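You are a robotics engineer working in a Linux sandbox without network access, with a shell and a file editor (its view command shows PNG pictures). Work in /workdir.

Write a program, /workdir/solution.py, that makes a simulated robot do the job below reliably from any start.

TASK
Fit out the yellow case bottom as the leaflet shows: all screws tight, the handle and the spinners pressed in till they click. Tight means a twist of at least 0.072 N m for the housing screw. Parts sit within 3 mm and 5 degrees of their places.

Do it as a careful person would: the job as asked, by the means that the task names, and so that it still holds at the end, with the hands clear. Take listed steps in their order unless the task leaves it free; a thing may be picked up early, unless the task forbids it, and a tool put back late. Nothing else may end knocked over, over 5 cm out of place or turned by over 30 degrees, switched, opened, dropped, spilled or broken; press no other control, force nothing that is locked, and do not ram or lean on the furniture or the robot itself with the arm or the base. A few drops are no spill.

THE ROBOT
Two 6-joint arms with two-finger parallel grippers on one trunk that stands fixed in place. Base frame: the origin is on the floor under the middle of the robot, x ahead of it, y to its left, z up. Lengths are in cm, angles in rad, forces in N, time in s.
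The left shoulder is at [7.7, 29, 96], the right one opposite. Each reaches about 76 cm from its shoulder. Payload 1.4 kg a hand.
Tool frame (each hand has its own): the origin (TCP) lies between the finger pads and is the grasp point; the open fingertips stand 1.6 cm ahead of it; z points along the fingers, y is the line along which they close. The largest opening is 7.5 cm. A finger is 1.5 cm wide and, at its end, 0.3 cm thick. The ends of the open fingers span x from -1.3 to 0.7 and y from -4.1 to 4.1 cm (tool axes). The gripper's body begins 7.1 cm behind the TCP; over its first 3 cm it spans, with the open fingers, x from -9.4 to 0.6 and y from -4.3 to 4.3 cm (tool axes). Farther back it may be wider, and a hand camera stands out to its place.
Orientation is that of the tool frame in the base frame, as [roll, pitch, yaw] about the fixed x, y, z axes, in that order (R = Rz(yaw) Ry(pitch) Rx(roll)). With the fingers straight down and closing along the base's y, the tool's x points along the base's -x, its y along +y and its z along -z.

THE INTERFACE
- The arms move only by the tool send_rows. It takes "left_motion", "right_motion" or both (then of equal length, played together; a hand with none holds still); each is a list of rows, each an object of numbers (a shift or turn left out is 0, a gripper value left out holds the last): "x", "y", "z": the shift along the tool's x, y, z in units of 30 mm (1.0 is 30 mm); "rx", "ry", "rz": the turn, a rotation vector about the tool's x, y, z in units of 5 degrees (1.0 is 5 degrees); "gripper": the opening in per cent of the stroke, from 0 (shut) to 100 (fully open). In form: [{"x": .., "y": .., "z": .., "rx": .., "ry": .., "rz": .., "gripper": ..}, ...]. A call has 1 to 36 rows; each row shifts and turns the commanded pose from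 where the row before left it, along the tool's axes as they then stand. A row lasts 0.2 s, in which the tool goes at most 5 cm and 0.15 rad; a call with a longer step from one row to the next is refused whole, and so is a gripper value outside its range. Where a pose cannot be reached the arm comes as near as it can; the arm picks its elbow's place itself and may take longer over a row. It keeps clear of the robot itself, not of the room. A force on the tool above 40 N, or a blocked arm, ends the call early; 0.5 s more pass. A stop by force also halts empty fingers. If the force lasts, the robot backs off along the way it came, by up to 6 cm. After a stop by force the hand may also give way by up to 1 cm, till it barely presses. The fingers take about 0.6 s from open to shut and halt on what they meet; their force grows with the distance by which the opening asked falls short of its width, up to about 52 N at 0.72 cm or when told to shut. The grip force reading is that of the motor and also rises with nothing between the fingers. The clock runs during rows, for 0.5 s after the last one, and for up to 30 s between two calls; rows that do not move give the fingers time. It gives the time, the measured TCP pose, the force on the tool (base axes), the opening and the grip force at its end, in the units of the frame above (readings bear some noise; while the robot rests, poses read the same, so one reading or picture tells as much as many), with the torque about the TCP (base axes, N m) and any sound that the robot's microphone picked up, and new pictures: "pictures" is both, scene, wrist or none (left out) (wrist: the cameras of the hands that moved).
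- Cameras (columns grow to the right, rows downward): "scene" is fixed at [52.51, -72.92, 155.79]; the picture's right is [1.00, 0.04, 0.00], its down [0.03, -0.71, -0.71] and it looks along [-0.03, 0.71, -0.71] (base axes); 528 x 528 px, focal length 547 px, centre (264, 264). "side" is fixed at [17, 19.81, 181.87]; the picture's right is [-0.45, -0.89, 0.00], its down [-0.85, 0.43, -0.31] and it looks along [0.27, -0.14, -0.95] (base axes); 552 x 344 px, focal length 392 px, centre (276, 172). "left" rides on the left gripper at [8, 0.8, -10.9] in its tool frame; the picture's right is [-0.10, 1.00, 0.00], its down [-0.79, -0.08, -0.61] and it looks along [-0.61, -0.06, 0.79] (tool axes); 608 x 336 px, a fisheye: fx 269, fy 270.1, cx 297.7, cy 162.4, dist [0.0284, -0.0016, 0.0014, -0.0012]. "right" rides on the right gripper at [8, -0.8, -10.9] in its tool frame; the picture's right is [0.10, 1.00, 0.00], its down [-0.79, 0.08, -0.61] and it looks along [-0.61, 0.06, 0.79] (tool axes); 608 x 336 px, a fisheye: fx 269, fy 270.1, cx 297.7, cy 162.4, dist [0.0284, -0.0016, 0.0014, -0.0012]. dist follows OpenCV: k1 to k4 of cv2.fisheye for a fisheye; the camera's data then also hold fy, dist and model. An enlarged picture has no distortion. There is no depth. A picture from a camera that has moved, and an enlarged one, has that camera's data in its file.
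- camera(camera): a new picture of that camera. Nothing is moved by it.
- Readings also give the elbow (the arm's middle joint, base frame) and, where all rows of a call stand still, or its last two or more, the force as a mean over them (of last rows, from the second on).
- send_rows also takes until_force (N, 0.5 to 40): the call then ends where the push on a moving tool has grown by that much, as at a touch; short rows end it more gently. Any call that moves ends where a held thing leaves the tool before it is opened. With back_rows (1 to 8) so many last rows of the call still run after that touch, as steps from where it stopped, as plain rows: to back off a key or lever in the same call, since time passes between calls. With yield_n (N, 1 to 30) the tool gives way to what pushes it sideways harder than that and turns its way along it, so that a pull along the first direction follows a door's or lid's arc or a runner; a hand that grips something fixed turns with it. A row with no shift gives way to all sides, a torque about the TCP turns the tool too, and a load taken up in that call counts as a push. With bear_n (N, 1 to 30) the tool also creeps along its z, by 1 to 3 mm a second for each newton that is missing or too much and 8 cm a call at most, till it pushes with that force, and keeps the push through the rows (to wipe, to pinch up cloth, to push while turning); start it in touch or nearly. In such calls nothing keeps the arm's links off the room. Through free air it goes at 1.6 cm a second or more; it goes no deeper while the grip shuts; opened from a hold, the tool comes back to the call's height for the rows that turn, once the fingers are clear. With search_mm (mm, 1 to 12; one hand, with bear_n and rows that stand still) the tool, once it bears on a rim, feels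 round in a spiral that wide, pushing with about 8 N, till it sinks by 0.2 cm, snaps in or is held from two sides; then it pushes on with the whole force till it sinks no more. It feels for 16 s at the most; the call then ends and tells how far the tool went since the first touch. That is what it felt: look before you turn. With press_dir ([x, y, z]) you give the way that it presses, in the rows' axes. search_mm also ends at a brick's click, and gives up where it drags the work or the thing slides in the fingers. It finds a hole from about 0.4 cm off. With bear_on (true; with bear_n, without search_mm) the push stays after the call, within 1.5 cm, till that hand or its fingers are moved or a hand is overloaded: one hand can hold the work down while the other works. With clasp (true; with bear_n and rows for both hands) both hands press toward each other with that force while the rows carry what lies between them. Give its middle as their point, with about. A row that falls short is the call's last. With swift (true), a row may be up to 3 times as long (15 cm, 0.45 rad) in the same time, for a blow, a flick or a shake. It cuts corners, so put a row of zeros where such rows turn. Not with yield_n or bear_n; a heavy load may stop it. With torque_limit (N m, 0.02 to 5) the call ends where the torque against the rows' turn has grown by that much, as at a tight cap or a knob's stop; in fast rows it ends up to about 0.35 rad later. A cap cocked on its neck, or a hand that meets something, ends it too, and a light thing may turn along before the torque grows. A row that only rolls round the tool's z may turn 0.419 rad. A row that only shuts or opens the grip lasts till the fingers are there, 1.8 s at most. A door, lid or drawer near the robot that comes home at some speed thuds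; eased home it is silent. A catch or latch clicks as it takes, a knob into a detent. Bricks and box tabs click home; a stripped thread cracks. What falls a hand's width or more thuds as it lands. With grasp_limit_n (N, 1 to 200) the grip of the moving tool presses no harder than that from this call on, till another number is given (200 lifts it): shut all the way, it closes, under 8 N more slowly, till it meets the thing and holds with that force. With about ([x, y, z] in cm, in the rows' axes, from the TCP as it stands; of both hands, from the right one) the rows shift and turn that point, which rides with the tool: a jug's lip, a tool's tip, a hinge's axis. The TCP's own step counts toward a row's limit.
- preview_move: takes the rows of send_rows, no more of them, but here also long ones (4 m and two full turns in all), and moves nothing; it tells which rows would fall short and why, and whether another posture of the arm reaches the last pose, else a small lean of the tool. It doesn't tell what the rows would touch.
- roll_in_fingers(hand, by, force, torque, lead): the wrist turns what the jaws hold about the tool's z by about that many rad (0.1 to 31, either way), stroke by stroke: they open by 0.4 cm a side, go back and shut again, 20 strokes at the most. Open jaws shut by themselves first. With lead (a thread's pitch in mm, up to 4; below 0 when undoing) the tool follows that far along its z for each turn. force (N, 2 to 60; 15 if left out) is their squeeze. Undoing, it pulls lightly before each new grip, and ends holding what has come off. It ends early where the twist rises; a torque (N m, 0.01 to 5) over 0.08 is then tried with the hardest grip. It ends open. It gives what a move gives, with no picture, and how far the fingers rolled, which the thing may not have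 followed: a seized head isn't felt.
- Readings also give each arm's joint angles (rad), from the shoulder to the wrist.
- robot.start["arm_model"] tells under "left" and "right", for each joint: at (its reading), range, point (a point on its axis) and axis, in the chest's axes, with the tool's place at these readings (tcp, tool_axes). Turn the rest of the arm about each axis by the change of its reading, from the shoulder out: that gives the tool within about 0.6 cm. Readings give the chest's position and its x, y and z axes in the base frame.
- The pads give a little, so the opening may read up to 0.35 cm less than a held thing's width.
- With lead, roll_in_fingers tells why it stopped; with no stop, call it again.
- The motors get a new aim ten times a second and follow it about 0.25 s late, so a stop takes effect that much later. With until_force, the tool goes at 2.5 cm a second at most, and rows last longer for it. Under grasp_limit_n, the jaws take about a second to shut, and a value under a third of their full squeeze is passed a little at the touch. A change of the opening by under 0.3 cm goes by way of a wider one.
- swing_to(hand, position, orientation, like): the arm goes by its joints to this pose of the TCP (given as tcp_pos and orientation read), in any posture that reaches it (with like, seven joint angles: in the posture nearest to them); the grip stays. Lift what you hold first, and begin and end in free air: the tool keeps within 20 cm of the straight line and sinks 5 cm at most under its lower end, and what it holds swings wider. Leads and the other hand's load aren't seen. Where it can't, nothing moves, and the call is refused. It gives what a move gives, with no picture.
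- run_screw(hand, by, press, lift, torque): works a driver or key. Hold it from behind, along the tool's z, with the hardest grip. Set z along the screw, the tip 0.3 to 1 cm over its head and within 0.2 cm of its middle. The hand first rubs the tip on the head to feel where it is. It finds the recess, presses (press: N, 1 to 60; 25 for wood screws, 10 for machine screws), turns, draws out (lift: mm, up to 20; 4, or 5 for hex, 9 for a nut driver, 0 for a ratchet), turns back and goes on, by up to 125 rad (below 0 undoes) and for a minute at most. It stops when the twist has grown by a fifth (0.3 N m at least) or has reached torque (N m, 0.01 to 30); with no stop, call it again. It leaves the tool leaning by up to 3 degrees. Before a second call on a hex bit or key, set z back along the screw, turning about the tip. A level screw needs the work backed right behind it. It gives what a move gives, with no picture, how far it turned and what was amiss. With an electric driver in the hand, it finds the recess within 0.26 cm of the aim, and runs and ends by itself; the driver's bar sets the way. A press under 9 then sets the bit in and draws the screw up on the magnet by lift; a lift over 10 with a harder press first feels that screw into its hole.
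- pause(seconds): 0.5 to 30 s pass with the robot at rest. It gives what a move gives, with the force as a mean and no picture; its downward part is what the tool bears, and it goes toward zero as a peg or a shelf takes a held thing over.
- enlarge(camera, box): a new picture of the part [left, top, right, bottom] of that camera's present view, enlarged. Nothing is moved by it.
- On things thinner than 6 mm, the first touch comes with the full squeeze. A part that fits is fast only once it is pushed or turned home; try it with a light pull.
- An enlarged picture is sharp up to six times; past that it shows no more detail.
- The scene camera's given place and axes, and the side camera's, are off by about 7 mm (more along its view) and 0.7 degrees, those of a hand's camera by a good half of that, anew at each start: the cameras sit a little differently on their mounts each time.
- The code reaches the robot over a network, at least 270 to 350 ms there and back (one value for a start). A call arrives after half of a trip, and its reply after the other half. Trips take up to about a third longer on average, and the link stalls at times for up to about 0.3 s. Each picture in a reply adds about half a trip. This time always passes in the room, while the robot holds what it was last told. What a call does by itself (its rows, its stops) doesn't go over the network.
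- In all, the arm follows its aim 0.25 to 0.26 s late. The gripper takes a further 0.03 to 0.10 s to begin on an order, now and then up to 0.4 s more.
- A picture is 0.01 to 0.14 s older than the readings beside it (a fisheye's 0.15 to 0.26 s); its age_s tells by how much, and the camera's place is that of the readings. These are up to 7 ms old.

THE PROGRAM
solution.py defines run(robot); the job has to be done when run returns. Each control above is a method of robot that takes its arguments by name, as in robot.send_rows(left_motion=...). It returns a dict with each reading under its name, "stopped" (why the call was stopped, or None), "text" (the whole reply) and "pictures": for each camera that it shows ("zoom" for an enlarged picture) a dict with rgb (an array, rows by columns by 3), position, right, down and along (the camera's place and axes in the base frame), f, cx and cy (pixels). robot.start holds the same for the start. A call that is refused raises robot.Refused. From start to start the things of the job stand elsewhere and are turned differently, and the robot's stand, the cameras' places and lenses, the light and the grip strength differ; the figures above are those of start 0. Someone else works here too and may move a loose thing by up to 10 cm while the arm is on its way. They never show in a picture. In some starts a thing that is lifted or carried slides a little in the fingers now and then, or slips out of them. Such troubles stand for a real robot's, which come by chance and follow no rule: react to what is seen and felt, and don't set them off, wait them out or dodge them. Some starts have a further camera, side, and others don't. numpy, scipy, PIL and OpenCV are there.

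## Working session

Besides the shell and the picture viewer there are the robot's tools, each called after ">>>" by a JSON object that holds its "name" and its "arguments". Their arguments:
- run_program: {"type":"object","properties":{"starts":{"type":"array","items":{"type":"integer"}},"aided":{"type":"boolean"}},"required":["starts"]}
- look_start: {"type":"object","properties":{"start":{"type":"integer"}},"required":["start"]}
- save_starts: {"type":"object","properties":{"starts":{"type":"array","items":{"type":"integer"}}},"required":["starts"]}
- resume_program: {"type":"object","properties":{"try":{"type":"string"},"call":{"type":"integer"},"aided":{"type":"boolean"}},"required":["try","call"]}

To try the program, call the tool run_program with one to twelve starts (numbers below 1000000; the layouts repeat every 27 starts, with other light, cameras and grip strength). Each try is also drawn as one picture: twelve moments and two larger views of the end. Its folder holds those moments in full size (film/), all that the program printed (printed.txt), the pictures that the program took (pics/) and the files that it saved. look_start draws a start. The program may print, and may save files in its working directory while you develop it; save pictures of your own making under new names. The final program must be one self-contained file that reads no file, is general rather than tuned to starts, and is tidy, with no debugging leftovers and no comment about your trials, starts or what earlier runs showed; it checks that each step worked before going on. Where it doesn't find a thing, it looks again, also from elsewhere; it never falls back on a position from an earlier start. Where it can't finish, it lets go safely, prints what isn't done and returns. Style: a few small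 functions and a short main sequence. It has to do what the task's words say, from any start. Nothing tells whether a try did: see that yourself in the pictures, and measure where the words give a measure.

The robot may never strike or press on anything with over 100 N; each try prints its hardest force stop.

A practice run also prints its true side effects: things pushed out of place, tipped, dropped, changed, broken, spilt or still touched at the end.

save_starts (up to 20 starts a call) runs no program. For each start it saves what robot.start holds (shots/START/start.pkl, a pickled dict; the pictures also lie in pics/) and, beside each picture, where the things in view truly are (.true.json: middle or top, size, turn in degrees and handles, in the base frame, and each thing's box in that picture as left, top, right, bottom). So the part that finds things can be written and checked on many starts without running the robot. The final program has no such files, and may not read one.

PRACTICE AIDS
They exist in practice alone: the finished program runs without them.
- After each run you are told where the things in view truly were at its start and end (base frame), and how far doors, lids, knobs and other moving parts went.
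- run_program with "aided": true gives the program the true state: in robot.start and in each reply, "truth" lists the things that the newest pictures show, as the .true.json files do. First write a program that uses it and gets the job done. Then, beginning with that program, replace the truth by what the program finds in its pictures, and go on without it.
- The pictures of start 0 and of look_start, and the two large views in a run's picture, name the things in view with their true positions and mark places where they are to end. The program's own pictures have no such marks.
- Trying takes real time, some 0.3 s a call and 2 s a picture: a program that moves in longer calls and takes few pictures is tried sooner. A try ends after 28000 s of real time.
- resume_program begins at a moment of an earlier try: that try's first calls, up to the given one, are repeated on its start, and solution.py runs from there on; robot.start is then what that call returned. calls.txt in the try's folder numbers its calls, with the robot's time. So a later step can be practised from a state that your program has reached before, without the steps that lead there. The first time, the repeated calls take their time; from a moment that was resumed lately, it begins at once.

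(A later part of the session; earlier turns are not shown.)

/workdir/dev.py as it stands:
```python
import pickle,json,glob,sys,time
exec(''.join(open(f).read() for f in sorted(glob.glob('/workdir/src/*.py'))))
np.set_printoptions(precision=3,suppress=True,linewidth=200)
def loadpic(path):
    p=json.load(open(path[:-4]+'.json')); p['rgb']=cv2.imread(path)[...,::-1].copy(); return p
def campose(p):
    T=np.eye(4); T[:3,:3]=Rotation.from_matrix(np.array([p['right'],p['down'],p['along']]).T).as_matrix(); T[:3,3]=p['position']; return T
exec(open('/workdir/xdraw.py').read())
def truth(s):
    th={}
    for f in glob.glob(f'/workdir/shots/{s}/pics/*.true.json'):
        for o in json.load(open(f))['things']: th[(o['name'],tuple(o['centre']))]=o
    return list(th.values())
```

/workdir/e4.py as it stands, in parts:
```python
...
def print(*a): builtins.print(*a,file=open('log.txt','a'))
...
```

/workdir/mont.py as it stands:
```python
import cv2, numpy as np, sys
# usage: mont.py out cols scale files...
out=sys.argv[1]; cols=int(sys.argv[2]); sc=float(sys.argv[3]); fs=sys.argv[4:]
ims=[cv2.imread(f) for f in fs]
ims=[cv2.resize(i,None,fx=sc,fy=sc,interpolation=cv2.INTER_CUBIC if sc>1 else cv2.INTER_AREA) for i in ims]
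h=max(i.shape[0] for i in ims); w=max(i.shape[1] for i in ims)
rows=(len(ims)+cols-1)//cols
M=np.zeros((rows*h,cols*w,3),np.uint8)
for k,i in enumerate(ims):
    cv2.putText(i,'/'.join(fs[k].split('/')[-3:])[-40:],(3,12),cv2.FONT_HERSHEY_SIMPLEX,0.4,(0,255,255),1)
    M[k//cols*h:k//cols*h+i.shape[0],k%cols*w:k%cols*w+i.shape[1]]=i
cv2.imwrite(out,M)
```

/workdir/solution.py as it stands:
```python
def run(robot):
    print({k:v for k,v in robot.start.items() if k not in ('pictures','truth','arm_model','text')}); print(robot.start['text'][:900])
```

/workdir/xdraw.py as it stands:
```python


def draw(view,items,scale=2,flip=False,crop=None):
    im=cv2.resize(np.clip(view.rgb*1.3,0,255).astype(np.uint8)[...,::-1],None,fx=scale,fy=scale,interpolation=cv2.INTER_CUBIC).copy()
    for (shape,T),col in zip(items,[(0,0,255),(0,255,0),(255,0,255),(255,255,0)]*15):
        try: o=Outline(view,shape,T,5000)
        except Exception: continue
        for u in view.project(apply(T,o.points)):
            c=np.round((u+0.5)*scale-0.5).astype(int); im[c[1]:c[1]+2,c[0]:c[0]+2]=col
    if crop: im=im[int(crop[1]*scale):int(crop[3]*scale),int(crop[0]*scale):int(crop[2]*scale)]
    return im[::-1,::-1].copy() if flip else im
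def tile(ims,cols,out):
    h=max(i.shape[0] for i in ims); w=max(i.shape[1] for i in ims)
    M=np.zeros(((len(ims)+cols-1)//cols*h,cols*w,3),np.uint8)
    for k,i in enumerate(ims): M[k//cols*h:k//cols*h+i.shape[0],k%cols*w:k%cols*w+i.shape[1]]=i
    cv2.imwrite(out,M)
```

```bash
cd /workdir && cat src/h_screw.py src/i_job.py; echo ------; cat xh.py mk.sh; echo -----; cat e21.py; echo ----; cat e20.py
```

```text
# ---------------------------------------------------------------- turning a screw home

PINCH = Hold((0, 0, 0.3), 0.2, 0, 0.9)
HARD_TURNS = 2.5  # with the hard pinch, from a head that is nearly down till well after the pads slip on it


def longest_stroke(bench, screw):
    """The arm, the tool pose at heading 0 and the headings that give the longest stroke round a screw."""
    headings, hole, strokes = np.arange(150, -151, -5) * DEG, apply(screw.base.T, (HOLE_X, 0, FLANGE)), []
    poses = np.array([flat(*hole, heading) @ PINCH.tool(tilt) for tilt in TILTS for heading in headings])
    tight = bench.clearance(placed(raised(poses, 0.3), hand_points(PINCH.opening)[0]), [screw]) < 0.25
    for arm in bench.arms:
        costs = np.where(tight, np.inf, strain(bench, arm, poses, 0.5, PINCH.opening, [screw])).reshape(len(TILTS), -1)
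        for tilt, row in zip(TILTS, costs):
            for first, end in np.flatnonzero(np.diff(np.r_[0, row < np.inf, 0])).reshape(-1, 2):
                strokes.append((np.log(min(end - first, 25)) - row[first:end].mean(), arm, PINCH.tool(tilt), headings[first:end][:25]))
    if not strokes:
        raise Trouble("a screw is out of reach")
    return max(strokes, key=lambda stroke: stroke[0])[1:]


def turn_screw(arm, axis, angle, force, hard):
    """Pinch the head and turn it clockwise, pushing with a force; tells whether the pads stayed on it."""
    start, steps = arm.pose, 1 + int(angle / (0.08 if hard else 0.12))
    axis = axis - start[:3, 1] * ((axis - start[:3, 3]) @ start[:3, 1])
    poses = np.array([flat(*axis, -a) @ flat(*-axis) @ start for a in np.linspace(0, angle, steps + 1)])
    try:
        arm.play([arm.aim, *arm.leading(poses, force, axis)], 0, grasp_limit_n=38 if hard else 20)
    except Trouble:
        return False
    log('    turn t%.0f' % CLOCK[0], gap(poses[-1], arm.pose) * DD, 'lag', ((arm.aims(poses[-1])[0] - arm.q) * 1000).round(), 'F', arm.force, 'w', arm.width, 'q2 %.2f' % arm.q[2], arm.reply[arm.side + '_grip_force'])  #L
    return arm.width > 0.6


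def tighten(bench, screw):
    """Run a screw down by strokes of the fingers, and go on with a hard pinch till they slip or the case turns along."""
    housing, (arm, tool, headings) = screw.base, longest_stroke(bench, screw)
    home, bias, on_head, rise, unseen, hard = housing.T, np.zeros(3), False, screw.local[2, 3] - FLANGE, 0.0, 0.0
    log('tighten', arm.side, 'tilt', np.arccos(-tool[2, 2]) / DEG, headings[[0, -1]] / DEG)  #L

    def hole():
        return apply(housing.T, (HOLE_X, 0, FLANGE))

    def at(heading, height):
        return flat(*hole() + (height + max(0, rise - 0.4)) * UP, heading) @ tool

    def look():
        arm.anchor(arm.aim)
        sight(bench, arm, screw, hole(), on_head)
        screw.local = flat(HOLE_X, 0, (inv(housing.T) @ screw.T)[2, 3])
        log('  screw gap %.2f' % (screw.local[2, 3] - FLANGE), 'hole in tool', apply(inv(arm.pose), hole()), 'creep', (gap(home, housing.T) * DD)[[0, 1, 2, 5]])  #L
        return screw.local[2, 3] - FLANGE
    for stroke in range(int(14 * 2 * np.pi / min(1, headings[0] - headings[-1]))):
        if not on_head:
            bench.travel(arm, at(headings[0], 2.5), 1.4)
        if not on_head or unseen > (2 if hard else 3):
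            rise, unseen = look(), 0.0
        if hard > HARD_TURNS * 2 * np.pi or hard and gap(home, housing.T)[5] < -5 * DEG:
            arm.lift(2.5)
            return
        if not on_head:
            peck(arm, at(headings[0], 0), 0.1, 0.2)
        firm = hard > 0 or rise < 0.02
        angle = min(headings[0] - headings[-1], 1.05 if firm else np.inf)
        homing = np.clip(1.5 * gap(housing.T, home)[:3], -1.5, 1.5) * (1, 1, 0)
        on_head = turn_screw(arm, hole(), angle, homing - (8 if firm else 5) * UP, firm)
        log('  stroke', stroke, 'rise %.2f' % rise, 'twist %.2f' % (hard / 6.28), on_head)  #L
        if on_head:
            unseen, hard = unseen + angle, hard + angle * firm
            poses = [at(heading, 0.3) for heading in np.linspace(headings[0] - angle, headings[0], 2 + int(angle / 0.12))]
            poses = flat(*bias) @ np.array(poses + [at(headings[0], 0), at(headings[0], -0.2)])
            arm.play([arm.aim, *arm.leading(np.array([arm.pose, *poses]))], 1.4)
            miss = gap(arm.pose, at(headings[0], 0))[:3]
            bias, on_head = np.clip(bias + 0.4 * miss * (1, 1, 0), -0.4, 0.4), np.linalg.norm(miss) < 0.45
            log('    back t%.0f' % CLOCK[0], 'miss', miss, 'bias', bias, 'F', arm.force, 'q2 %.2f' % arm.q[2])  #L
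        if not on_head:
            arm.set_fingers(1.4)
            arm.lift(1.5)
    raise Trouble("a screw doesn't get tight")


# ---------------------------------------------------------------- the job

PRESS = {"housing": 6, "screw": 6, "handle": 19, "bush": 3, "spinner": 19}
FINGERTIPS = Hold((0, 0, 0), 0, 0, 0)


def stands(bench, name):
    """Free places where a part can be set down on its way, to be taken anew or by the other arm."""
    case, turns = bench.named("case")[0], np.arange(0, 360, 30) * DEG
    if name == "screw":
        return [Spot(housing, flat(HOLE_X, 0, 1.14), FLANGE) for housing in bench.named("housing") if not bench.riders(housing)]
    if name == "spinner":
        return [Spot(bush, flat(z=0.7, yaw=yaw), 1.5) for bush in bench.named("bush") for yaw in turns
                if not any(spinner.fitted for spinner in bench.riders(bush))]
    if name == "bush":
        return [Spot(case, flat(x, -6, DECK + 1.2)) for x in (-3, 3)]
    return [Spot(case, flat(0, -5.5, DECK, yaw)) for yaw in (turns if name == "housing" else [0])]


def push_home(arm, bush, tilt):
    """Push a bush the last bit into its housing with the fingertips."""
    bush.local = flat(BORE_X, 0, BLOCK)
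    T, bush.T = bush.T @ flat(z=0.1) @ FINGERTIPS.tool(tilt), bush.base.T @ bush.local
    arm.set_fingers(1.6)
    peck(arm, T, 0.2, 0.6)
    press(arm, T, bush.T[:3, 3], 11)
    arm.lift(2)


def draw_nearer(bench, arm, housing):
    """Hook the shut fingertips into the bore of a housing that lies far out, and drag it toward the arm."""
    def hooks():
        return np.array([flat(*apply(housing.T, (BORE_X, 0, BLOCK)), heading) @ FINGERTIPS.tool(tilt) for tilt in TILTS])
    outward = (housing.T[:3, 3] - arm.chain.points[0]) * (1, 1, 0)
    heading, way = np.arctan2(outward[1], outward[0]), 61 * unit(outward) - outward
    costs = strain(bench, arm, raised(hooks(), -0.6), 2, 0.1, [housing])
    if costs.min() == np.inf:
        raise Trouble("a housing lies out of reach")
    bench.travel(arm, raised(hooks()[costs.argmin()], 3), 0.1)
    sight(bench, arm, housing, housing.T[:3, 3])
    peck(arm, hooks()[costs.argmin()], 0.2, 0.9)
    log('draw nearer', housing.T[:3, 3], TILTS[costs.argmin()] / DEG, gap(hooks()[costs.argmin()], arm.pose) * DD, 'q2', arm.q[2])  #L
    snap(bench, arm, housing.T[:3, 3], 7, f'hook{bench.robot.n}')  #L
    poses = np.array([flat(*way * share) @ arm.pose for share in np.linspace(0, 1, 17)])
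    arm.play(arm.leading(poses, -2 * UP))
    log('   drawn', gap(poses[-1], arm.pose) * DD, arm.force)  #L
    arm.lift(3)
    bench.put(housing, flat(*way) @ housing.T)
    find_again(bench, housing)


def hop(bench, name, goal):
    """Take a part one grasp nearer to the goal; gives the part once it is there."""
    parts = [part for part in bench.named(name) if not part.fitted]
    distance, part, arm = min(((np.linalg.norm(part.T[:2, 3] - arm.chain.points[0][:2]), part, arm) for part in parts for arm in bench.arms),
                              key=lambda option: option[0])
    if name == "housing" and distance > 65:
        return draw_nearer(bench, arm, part)
    part, arm, hold, tilt, spot, turn = plan(bench, parts, goal, stands(bench, name))
    checkpoint(bench, f'{name}{bench.robot.n}')  #L
    pick(bench, arm, part, hold, tilt)
    seat = enter(bench, arm, spot, turn)
    if spot is goal:
        press(arm, seat, spot.T[:3, 3], PRESS[name])
        log('  SEATED', name, 'over seat %.2f' % (arm.pose[2, 3] - seat[2, 3]), 'clicks', arm.clicks)  #L
    elif spot.depth:
        arm.lower(seat[2, 3] + 0.25)
        log('  STAGED', name, 'over seat %.2f' % (arm.pose[2, 3] - seat[2, 3]), 'clicks', arm.clicks)  #L
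    release(arm, spot, turn, hold)
    snap(bench, arm, spot.T[:3, 3], 7, f'put{bench.robot.n}_{name}'); truth_of(bench, part)  #L
    if spot is goal:
        if name == "bush":
            push_home(arm, part, tilt)
        part.fitted = True
        return part


def find_again(bench, thing):
    """Look round for a thing that has been moved or has fallen."""
    last, case = thing.T[:3, 3], bench.named("case")[0]
    arm = bench.left if last[1] > 0 else bench.right
    shape = joined([(other.shape, inv(thing.T) @ other.T) for other in [thing] + bench.riders(thing)])
    for offset in ((0, 0), (-8, 8), (8, 8), (-8, -8), (8, -8)):
        middle = np.r_[last[:2] + offset, bench.table]
        bench.travel(arm, bench.viewpoint(arm, middle, 32), None if arm.held else WIDE)
        view = bench.look(arm)
        snap(bench, arm, middle, 16, f'lost{bench.robot.n}')  #L
        for base, height in ((None, 0), (case, DECK))[:1 if thing is case else 2]:
            for T in spot(bench, view, shape, middle, 16, 1, [thing] + bench.riders(thing) + [case] * bool(base), flat(z=bench.table + height)):
                bench.put(thing, T)
                bench.put(thing, raised(bench.upright(thing), height))
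                thing.base, thing.local = base, inv(case.T) @ thing.T
                return
    raise Trouble(f"the {thing.name} is not to be found")


def install(bench, name, goal):
    for _ in range(8):
        try:
            part = hop(bench, name, goal)
            if part:
                return part
        except Trouble as trouble:
            log('TROUBLE', trouble); checkpoint(bench, f'trouble{bench.robot.n}')  #L
            lost = trouble.thing if isinstance(trouble, Astray) else None
            for arm in bench.arms:
                if arm.held and arm.width < 0.4:
                    arm.held.T = arm.pose @ arm.grip
                    lost, arm.held = arm.held, None
                elif arm.held:
                    raise
            if lost:
                find_again(bench, lost)
    raise Trouble(f"a {name} could not be fitted")


def fit_out(bench):
    case = find_case(bench)
    calibrate(bench, case)
    survey(bench)
    housings = [install(bench, "housing", Spot(case, POCKETS[k], 0.4)) for k in (2, 3, 0, 1)]
    for housing in housings:
        screw = install(bench, "screw", Spot(housing, flat(HOLE_X, 0, 1.14), FLANGE))
        checkpoint(bench, f'tighten{bench.robot.n}')  #L
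        tighten(bench, screw)
    install(bench, "handle", Spot(case, flat(z=DECK), 0.9))
    bushes = [install(bench, "bush", Spot(housing, flat(BORE_X, 0, BLOCK + 0.3), 0.9)) for housing in housings]
    for bush in bushes:
        install(bench, "spinner", Spot(bush, flat(z=0.4), 1.8))
    for arm in bench.arms:
        bench.park(arm)
------


import pickle, time, os
np.set_printoptions(precision=2, suppress=True, linewidth=220)
def log(*a):
    with open('log.txt','a') as f: print(*a,file=f)
NFIT=[0]; CLOCK=[0]
_best_fit=best_fit
def best_fit(views,shape,prior,spread,enough=0.8,tries=6):
    t=time.time(); r=_best_fit(views,shape,prior,spread,enough,tries); NFIT[0]+=1
    name=[k for k,v in globals().items() if v is shape]; d=gap(prior,r[0]); d[3:]/=DEG
    log('   fit%03d'%NFIT[0],name[0] if name else 'x','t=%.0f m=%.2f'%(CLOCK[0],r[1]),'d',d,'sd',np.sqrt(np.diag(r[2]))[:3],'%.1fs'%(time.time()-t))
    cv2.imwrite('fit%03d.jpg'%NFIT[0],draw(views[0],[(shape,r[0])],1 if views[0].dist is None else 1.5,True))
    v=views[0]; nm=lambda sh:[k for k,x in SHAPES.items() if x is sh][0] if any(x is sh for x in SHAPES.values()) else (sh.solids,sh.spacing)
    if shape is not None: pickle.dump(dict(pic={**v.raw,'rgb':cv2.imencode('.jpg',v.raw['rgb'],[1,97])[1]},cam=v.camera,others=[(nm(a),T) for a,T in v.others],shape=nm(shape),prior=prior,spread=spread,res=r,enough=enough),open('fit%03d.pkl'%NFIT[0],'wb'))
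    return r
_vinit=View.__init__
def vinit(self,picture,*a):
    _vinit(self,picture,*a); self.raw=picture
View.__init__=vinit
_read=Arm.read
def read(self,reply):
    _read(self,reply); CLOCK[0]=reply.get('t',0)
    if reply.get('stopped'): log('   STOPPED',reply['t'],reply['stopped'])
    extra=[l for l in reply['text'].split('\n') if not l.startswith(('left','right','chest','t:'))] if reply.get('t',0)>0 else []
    if any(extra) and not reply.get('stopped'): log('   TEXT',reply['t'],extra)
Arm.read=read
_picture=Arm.picture
def picture(self,*a):
    P=self.pose; p,c=_picture(self,*a); d=np.linalg.norm(gap(P,self.pose)[:3])
    if d>0.1: log('   MOVED since reading %.2f'%d,p.get('age_s'))
    return p,c
Arm.picture=picture
class Counted:
    def __init__(s,robot,n=0): s.r,s.n=robot,n; s.start=robot.start; s.Refused=robot.Refused
    def __getattr__(s,name):
        def call(*a,**k):
            s.n+=1; return getattr(s.r,name)(*a,**k)
        return call
SHAPES={k:v for k,v in globals().items() if isinstance(v,Shape)}; SHAPES.update(F0=FINGERS[0],F1=FINGERS[1])
def checkpoint(bench,tag,**extra):
    th=bench.things; ix=lambda t:None if t is None else th.index(t)
    d=dict(table=bench.table,things=[(t.name,[k for k,v in SHAPES.items() if v is t.shape][0],t.T,ix(t.base),{k:v for k,v in t.__dict__.items() if k not in('name','shape','T','base')}) for t in th],
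           arms=[({k:v for k,v in a.__dict__.items() if k not in('robot','held','reply','chain','fisheye')},ix(a.held)) for a in bench.arms],n=bench.robot.n,extra=extra,nfit=NFIT[0],
           start={k:(v if k!='pictures' else {c:{**p,'rgb':np.zeros((1,1,3),np.uint8),'shape':p['rgb'].shape} for c,p in v.items()}) for k,v in START[0].items() if k not in('text','truth')})
    pickle.dump(d,open(f'ck_{tag}.pkl','wb')); log('CHECKPOINT',tag,'call',bench.robot.n,'t',CLOCK[0])
START=[None]
def begin(robot):
    if 'CK' not in globals():
        START[0]=robot.start; return Bench(Counted(robot))
    import base64,zlib; d=pickle.loads(zlib.decompress(base64.b64decode(CK))); r=Counted(robot,d['n']); START[0]=r.start=d['start']
    for p in r.start['pictures'].values(): p['rgb']=np.zeros(p['shape'],np.uint8)
    r.start['text']=''; b=Bench(r); b.table=d['table']; NFIT[0]=d['nfit']
    for name,sh,T,base,rest in d['things']: b.add(name,SHAPES[sh],T).__dict__.update(rest)
    for t,row in zip(b.things,d['things']): t.base=None if row[3] is None else b.things[row[3]]
    for a,(dd,h) in zip(b.arms,d['arms']): a.__dict__.update(dd); a.held=None if h is None else b.things[h]
    return b
def tell_truth(bench,names):
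    r=bench.robot.camera(camera='scene')
    for o in r.get('truth',[]):
        if any(n in o['name'] for n in names): log('   TRUTH',o['name'],o['centre'],o['yaw'],o['tilt'],o['foot_top_z'])
def snap(bench,arm,pt,r,name):
    p,c=arm.picture(pt,r); cv2.imwrite(name+'.jpg',(255*(p['rgb'][::-1,::-1,::-1]/255.)**0.65).astype(np.uint8)); pickle.dump((p,c,arm.pose,arm.width),open(name+'.pkl','wb'))
DD=np.array([1,1,1,57.3,57.3,57.3])
def truth_of(bench,part,wide=False):
    r=bench.robot.camera(camera='scene')
    for o in r.get('truth',[]):
        d=np.linalg.norm(np.array(o['centre'][:2])-part.T[:2,3])
        if 'case' in o['name'] or (o['name'].endswith(part.name) and (wide or d<5)): log('   TRUTH',o['name'],o['centre'],o['yaw'],o['tilt'],o['foot_top_z'])
#!/bin/bash
# ./mk.sh eN.py [checkpoint.pkl]
cd /workdir; cat src/*.py xdraw.py xh.py $1 > solution.py
if [ -n "$2" ]; then python3 -c "
import base64,zlib,pickle,sys
b=open('$2','rb').read(); print('resume at call',pickle.loads(b)['n'],file=sys.stderr); print('CK=%r'%base64.b64encode(zlib.compress(b)))" >> solution.py; fi
python3 -m py_compile solution.py
-----
import traceback
def truths(bench): 
    return [bench.robot.camera(camera=c).get('truth',[]) for c in ('scene',)]
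def drops(bench,rng):
    case=bench.named('case')[0]
    for i,name in enumerate(['screw','bush','spinner','housing','screw','bush','spinner','handle']):
        try:
            opts=[]
            for part in bench.named(name)[:3]:
                for (arm,hold,k),(c,T) in reaches(bench,name,part.T,3,[part]).items(): opts.append((c+abs(k-11)*0.1+rng.random()*0.3,part,arm,hold,k,T))
            _,part,arm,hold,k,T=min(opts,key=lambda o:o[0]); part.local=part.local@inv(part.T)@T if part.base else None; part.T=T
            origin=part.T.copy(); log('DROP',i,name)
            pick(bench,arm,part,hold,TILTS[k])
            if i>=4 or rng.random()<0.3:
                to=apply(case.T,(rng.uniform(-12,12),rng.uniform(-7,0),0)); s=rng.uniform(0.2,1)
                T=nudged(arm.pose,np.r_[(to-part.T[:3,3])[:2]*s,5.5*min(1,2*s),0,0,0])
                if arm.chain.inverse(T,elbow=.6)[1][0]<.1: bench.travel(arm,T)
            part.T=arm.pose@arm.grip; arm.held=None; arm.play([arm.aim]*5,hold.opening+1)
        except Trouble as e:
            log('TROUBLE',e)
            if not arm.held: continue
            part.T=arm.pose@arm.grip; arm.held=None; arm.play([arm.aim]*5,hold.opening+1)
        try:
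            at=np.r_[part.T[:2,3],bench.table+1]; bench.things.remove(part); arm.lift(3); pics=[]
            for dist,turn,rad in ((27,0,None),(20,0.6,9)):
                bench.travel(arm,bench.viewpoint(arm,at,dist,turn),WIDE)
                for r in ([None,11] if rad is None else [rad]):
                    p,c=arm.picture(at,r) if r else arm.picture()
                    pics.append((p,c,arm.pose,arm.width))
            tr=bench.robot.camera(camera=arm.side).get('truth',[])+truths(bench)[0]
            checkpoint(bench,f'drop{i}',name=name,at=part.T,origin=origin,pics=pics,truth=tr,side=arm.side)
        except Trouble as e: log('TROUBLE',e)
def screws(bench,k):
    case=bench.named('case')[0]
    h=install(bench,'housing',Spot(case,POCKETS[k],.4)); s=install(bench,'screw',Spot(h,flat(HOLE_X,0,1.14),FLANGE))
    checkpoint(bench,f'tighten{bench.robot.n}')
    global turn_screw
    _turn=turn_screw; n=[0]
    def turn(arm,axis,angle,force,hard):
        n[0]+=1
        if n[0]==3:
            try:
                T=arm.pose; arm.glide(raised(T,0.45)); arm.set_fingers(0,10); T=arm.pose; log('SLIDE start',T[2,3]-axis[2],arm.width,arm.reply[arm.side+'_grip_force'])
                for F in (4,8,11,14,17,20):
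                    arm.play([arm.aims(T,(0,0,-F),axis)[0]]*4); log('SLIDE',F,'dz %.2f'%(arm.pose[2,3]-T[2,3]),arm.force,arm.width,arm.reply[arm.side+'_grip_force'])
                arm.play([arm.aims(arm.pose)[0]]*3)
            except Trouble as e: log('SLIDE',e)
            return False
        if hard and n[0]%4==0: truth_of(bench,s)
        return _turn(arm,axis,angle,force,hard)
    turn_screw=turn
    tighten(bench,s); truth_of(bench,s)
def run(robot):
    bench=begin(robot); log(os.getcwd())
    c=[o for o in robot.start['truth'] if 'case' in o['name']][0]['centre']; key=(c[0],c[1]); log(key)
    try:
        case=find_case(bench); calibrate(bench,case); survey(bench); checkpoint(bench,'survey')
        for h in bench.named('housing'):
            if np.linalg.norm(h.T[:2,3]-bench.left.chain.points[0][:2])>67 and key not in MODE:
                for o in bench.named('housing'): log('   housing',o.T[:2,3])
                try: draw_nearer(bench,bench.left,h); log('FOUND',h.T[:3,3],yaw_of(h.T)/DEG)
                except Trouble as e: log('TROUBLE',e)
                truth_of(bench,h,True)
        if key in MODE: screws(bench,MODE[key])
        else: drops(bench,np.random.default_rng(int(abs(c[0]*100+c[1]*1000))))
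        log('DONE')
    except Exception:
        log('CRASH',traceback.format_exc())
----
import traceback
_find=find_again
def find_again(bench,thing):
    log('FIND',thing.name,thing.T[:3,3]); truth_of(bench,thing,True)
    try: _find(bench,thing); log('FOUND',thing.T[:3,3],yaw_of(thing.T)/DEG)
    except Trouble as e:
        log('NOT FOUND',e); truth_of(bench,thing,True)
        if thing.name not in PRESS: raise
        bench.things.remove(thing)
def attempt(bench,name,goal):
    if not [p for p in bench.named(name) if not p.fitted]: return None
    try: return install(bench,name,goal)
    except Exception as e:
        log('GAVE UP',name,traceback.format_exc()[-400:])
        if any(a.held for a in bench.arms): raise
def run(robot):
    bench=begin(robot)
    try:
        if not bench.things:
            case=find_case(bench); calibrate(bench,case); survey(bench); checkpoint(bench,'survey')
        case=bench.named('case')[0]
        on=lambda base,name:([t for t in bench.named(name) if t.base is base and t.fitted]+[None])[0]
        H=[([h for h in bench.named('housing') if h.fitted and np.allclose(h.local[:3,3],POCKETS[k][:3,3])]+[None])[0] or attempt(bench,'housing',Spot(case,POCKETS[k],.4)) for k in (2,3,0,1)]; H=[h for h in H if h]
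        for h in H:
            s=on(h,'screw') or attempt(bench,'screw',Spot(h,flat(HOLE_X,0,1.14),FLANGE))
            if s and not getattr(s,'tight',0):
                checkpoint(bench,f'tighten{bench.robot.n}')
                try: tighten(bench,s)
                except Trouble as e: log('GAVE UP tighten',e)
                s.tight=1; truth_of(bench,s)
        on(case,'handle') or attempt(bench,'handle',Spot(case,flat(z=DECK),.9))
        B=[on(h,'bush') or attempt(bench,'bush',Spot(h,flat(BORE_X,0,BLOCK+.3),.9)) for h in H]
        for b in B:
            if b and not on(b,'spinner'): attempt(bench,'spinner',Spot(b,flat(z=.4),1.8))
        for arm in bench.arms: bench.park(arm)
        log('DONE')
    except Exception:
        log('CRASH',traceback.format_exc()); checkpoint(bench,'crash')
```

```bash
cd /workdir && sed -i '1a MODE={(55.2,2.3):3,(54.7,2.1):3,(54.6,-0.3):0,(54.4,2.6):0}' e21.py && python3 - <<'E'
from dev import truth
for s in range(17):
    t=truth(s)
    t=t if isinstance(t,list) else list(t.values())
    try:
        c=[o for o in t if 'case' in o['name']][0]['centre']
        hs=[o['centre'][:2] for o in t if o['name'].endswith('housing')]
        import numpy as np
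        print(s,c,[round(float(np.hypot(h[0]-6,h[1]-30*np.sign(h[1]))),0) for h in hs])
    except Exception as e: print(s,e,type(t))
E
ls pics | head -80; cat fake.py
```

```text
0 [54.6, 3.3, 76.6] [45.0, 44.0, 55.0, 61.0]
1 [57.4, 1.7, 76.6] [44.0, 48.0, 54.0, 66.0]
2 [56.5, 3.6, 76.6] [45.0, 47.0, 58.0, 70.0]
3 [55.2, 2.4, 76.6] [46.0, 48.0, 56.0, 69.0]
4 [56.1, 3.3, 76.6] [44.0, 50.0, 54.0, 63.0]
5 [56.1, 1.2, 76.6] [42.0, 46.0, 55.0, 66.0]
6 [54.7, 2.8, 76.6] [48.0, 44.0, 57.0, 57.0]
7 [56.7, 4.1, 76.6] [48.0, 47.0, 58.0, 71.0]
8 [56.9, 1.0, 76.6] [41.0, 42.0, 52.0, 70.0]
9 [54.6, -9.5, 76.6] [47.0, 43.0, 58.0, 53.0]
10 [55.1, 2.1, 76.6] [42.0, 48.0, 53.0, 69.0]
11 [55.0, 2.2, 76.6] [46.0, 47.0, 57.0, 61.0]
12 [55.2, 2.3, 76.6] [45.0, 49.0, 66.0, 66.0]
13 [55.7, 1.4, 76.6] [49.0, 44.0, 61.0, 63.0]
14 [54.7, 2.1, 76.6] [49.0, 49.0, 59.0, 64.0]
15 [54.6, -0.3, 76.6] [44.0, 43.0, 55.0, 64.0]
16 [54.4, 2.6, 76.6] [46.0, 44.0, 54.0, 64.0]
drv.png
m.png
pl.png
sv.png
# kinematic stand-in for the robot, to catch slips in the code before a run
import pickle,sys
exec(open('/workdir/solution.py').read())
class Fake:
    class Refused(Exception): pass
    def __init__(s,n):
        s.start=pickle.load(open(f'/workdir/shots/{n}/start.pkl','rb')); s.r=dict(s.start); s.ch={h:Chain(s.start,h) for h in('left','right')}
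        s.T={h:frame(Rotation.from_euler('xyz',s.r[h+'_orientation']).as_matrix(),s.r[h+'_tcp_pos']) for h in s.ch}
    def out(s,h):
        q,e=s.ch[h].inverse(s.T[h]); j=np.zeros(7); j[s.ch[h].moving]=q[0]
        if e[0]>0.1: print('short',e)
        s.r.update({h+'_tcp_pos':s.T[h][:3,3].tolist(),h+'_orientation':Rotation.from_matrix(s.T[h][:3,:3]).as_euler('xyz').tolist(),h+'_joint angles':j.tolist(),'text':''}); return dict(s.r)
    def swing_to(s,hand,position,orientation,like): s.T[hand]=frame(Rotation.from_euler('xyz',orientation).as_matrix(),position); print('swing',hand,np.array(position)); return s.out(hand)
    def send_rows(s,**k):
        h='left' if 'left_motion' in k else 'right'; zs=[]
        for r in k[h+'_motion']:
            assert np.linalg.norm([r['x'],r['y'],r['z']])*3<5 and np.linalg.norm([r['rx'],r['ry'],r['rz']])*5*DEG<.15
            s.T[h]=s.T[h]@pose(3*np.array([r['x'],r['y'],r['z']]),5*DEG*np.array([r['rx'],r['ry'],r['rz']])); zs.append(s.T[h][2,3])
            if 'gripper' in r: s.r[h+'_width']=r['gripper']*.075 or WIDTH[0]
        if 0: print('rows',h,len(zs),s.T[h][:3,3],'z %.1f..%.1f'%(min(zs),max(zs)),'tilt %.0f'%(np.arccos(-s.T[h][2,2])/DEG))
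        return s.out(h)
    def camera(s,camera):
        if camera=='scene': return {}
        p=dict(s.start['pictures'][camera]); T0=frame(Rotation.from_euler('xyz',s.start[camera+'_orientation']).as_matrix(),s.start[camera+'_tcp_pos']); C=s.T[camera]@inv(T0)@camera_pose(p)
        p.update(position=C[:3,3],right=C[:3,0],down=C[:3,1],along=C[:3,2]); return {'pictures':{camera:p}}
    def enlarge(s,camera,box): return {'pictures':{'zoom':s.camera(camera)['pictures'][camera]}}
_bf=best_fit
def best_fit(views,shape,prior,spread,enough=0.7,tries=5):
    return prior,0.9,loose(.02,.05)**2
WIDTH=[1]
_pick=pick
def pick(b,a,p,hold,t): WIDTH[0]=hold.width-.1; _pick(b,a,p,hold,t)
_ts=turn_screw
def turn_screw(*a): WIDTH[0]=.8; _ts(*a); return .3
_sight=sight
def sight(b,a,t,*r,**k):
    v=_sight(b,a,t,*r,**k)
    if t.name=='screw' and t.fitted: t.T=raised(t.T,-.35)
    return v
def snap(*a): pass
def truth_of(*a): pass
def spot(b,v,shape,middle,*a): return [flat(*middle)]
import sys as _s; _a=_s.argv; _s.argv=["x"]; _n=__name__; __name__="x"; _t=open("/workdir/t19.py").read(); exec(_t[_t.index("def true_bench"):_t.index("def free")]); _d=open("/workdir/dev.py").read(); exec("import glob,json\n"+_d[_d.index("def truth"):]); _s.argv=_a
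def survey(b): b.things+=true_bench(int(sys.argv[1]))[0].things[1:]
os.chdir('/tmp'); run(Fake(int(sys.argv[1])))
```

```bash
cd /workdir && sed -i "s/c=\[o for o in robot.start\['truth'\] if 'case' in o\['name'\]\]\[0\]\['centre'\]/c=[o for o in robot.start.get('truth',[dict(name='case',centre=[55.2,2.3] if os.environ.get('SC') else [1,1])]) if 'case' in o['name']][0]['centre']/" e21.py && ./mk.sh e21.py && rm -f /tmp/log.txt; sed -i 's/WIDTH\[0\]=.8; _ts(\*a); return .3/WIDTH[0]=.8; return _ts(*a)/' fake.py; (timeout 280 python3 fake.py 2 > /tmp/f1.txt 2>&1; grep -v fit /tmp/log.txt | grep -i -A12 "crash\|DONE\|TROUBLE" | head -60; tail -3 /tmp/f1.txt)
```

```text
DONE
swing right [ 26. -42. 101.]
swing left [ 26.  42. 101.]
swing right [ 26. -42. 101.]
```

```bash
cd /workdir && cat tools_leaf.py | head -30; ls runs; ls runs/033* | head
```

```text
import cv2, numpy as np, json
from PIL import Image
im=cv2.imread('runs/001_start0/pics/001_zoom.png')
cv2.imwrite('/tmp/a.png',cv2.resize(im,None,fx=2,fy=2,interpolation=cv2.INTER_CUBIC))
im=cv2.imread('runs/001_start0/pics/006_zoom.png')
cv2.imwrite('/tmp/b.png',cv2.resize(im,None,fx=2.5,fy=2.5,interpolation=cv2.INTER_CUBIC))
001_start0
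004_start0
005_start0
006_start14
006_start16
006_start2
006_start4
007_start0
008_start0
008_start3
009_start0
009_start3
010_start0
011_start0
011_start12
011_start7
011_start9
012_start12
012_start2
012_start7
013_start0
013_start13
013_start4
014_start0
014_start13
015_start13
016_start13
016_start4
017_start13
018_start13
019_start13
020_start13
021_start13
022_start13
023_start13
024_start13
025_start13
026_start13
027_start13
028_start13
029_start13
030_start13
031_start13
032_start13
033_start0
033_start13
033_start2
033_start4
033_start7
033_start9
034_start2
runs/033_start0:
calls.txt
ck_crash.pkl
ck_housing106.pkl
ck_housing131.pkl
ck_housing168.pkl
ck_housing46.pkl
ck_housing76.pkl
ck_screw200.pkl
ck_screw523.pkl
```

```bash
cd /workdir && rm -f /tmp/log.txt; (SC=1 timeout 280 python3 fake.py 12 > /tmp/f1.txt 2>&1; grep -v fit /tmp/log.txt | grep -i -A12 "crash\|DONE\|TROUBLE" | head -40; grep -c stroke /tmp/log.txt; tail -3 /tmp/f1.txt); python3 tools_leaf.py; python3 mont.py pics/m.png 2 1 /tmp/a.png /tmp/b.png
```

```text
DONE
17
swing left [50.06 12.4  83.52]
swing left [50.06 12.4  83.52]
swing left [50.06 12.4  83.52]
```

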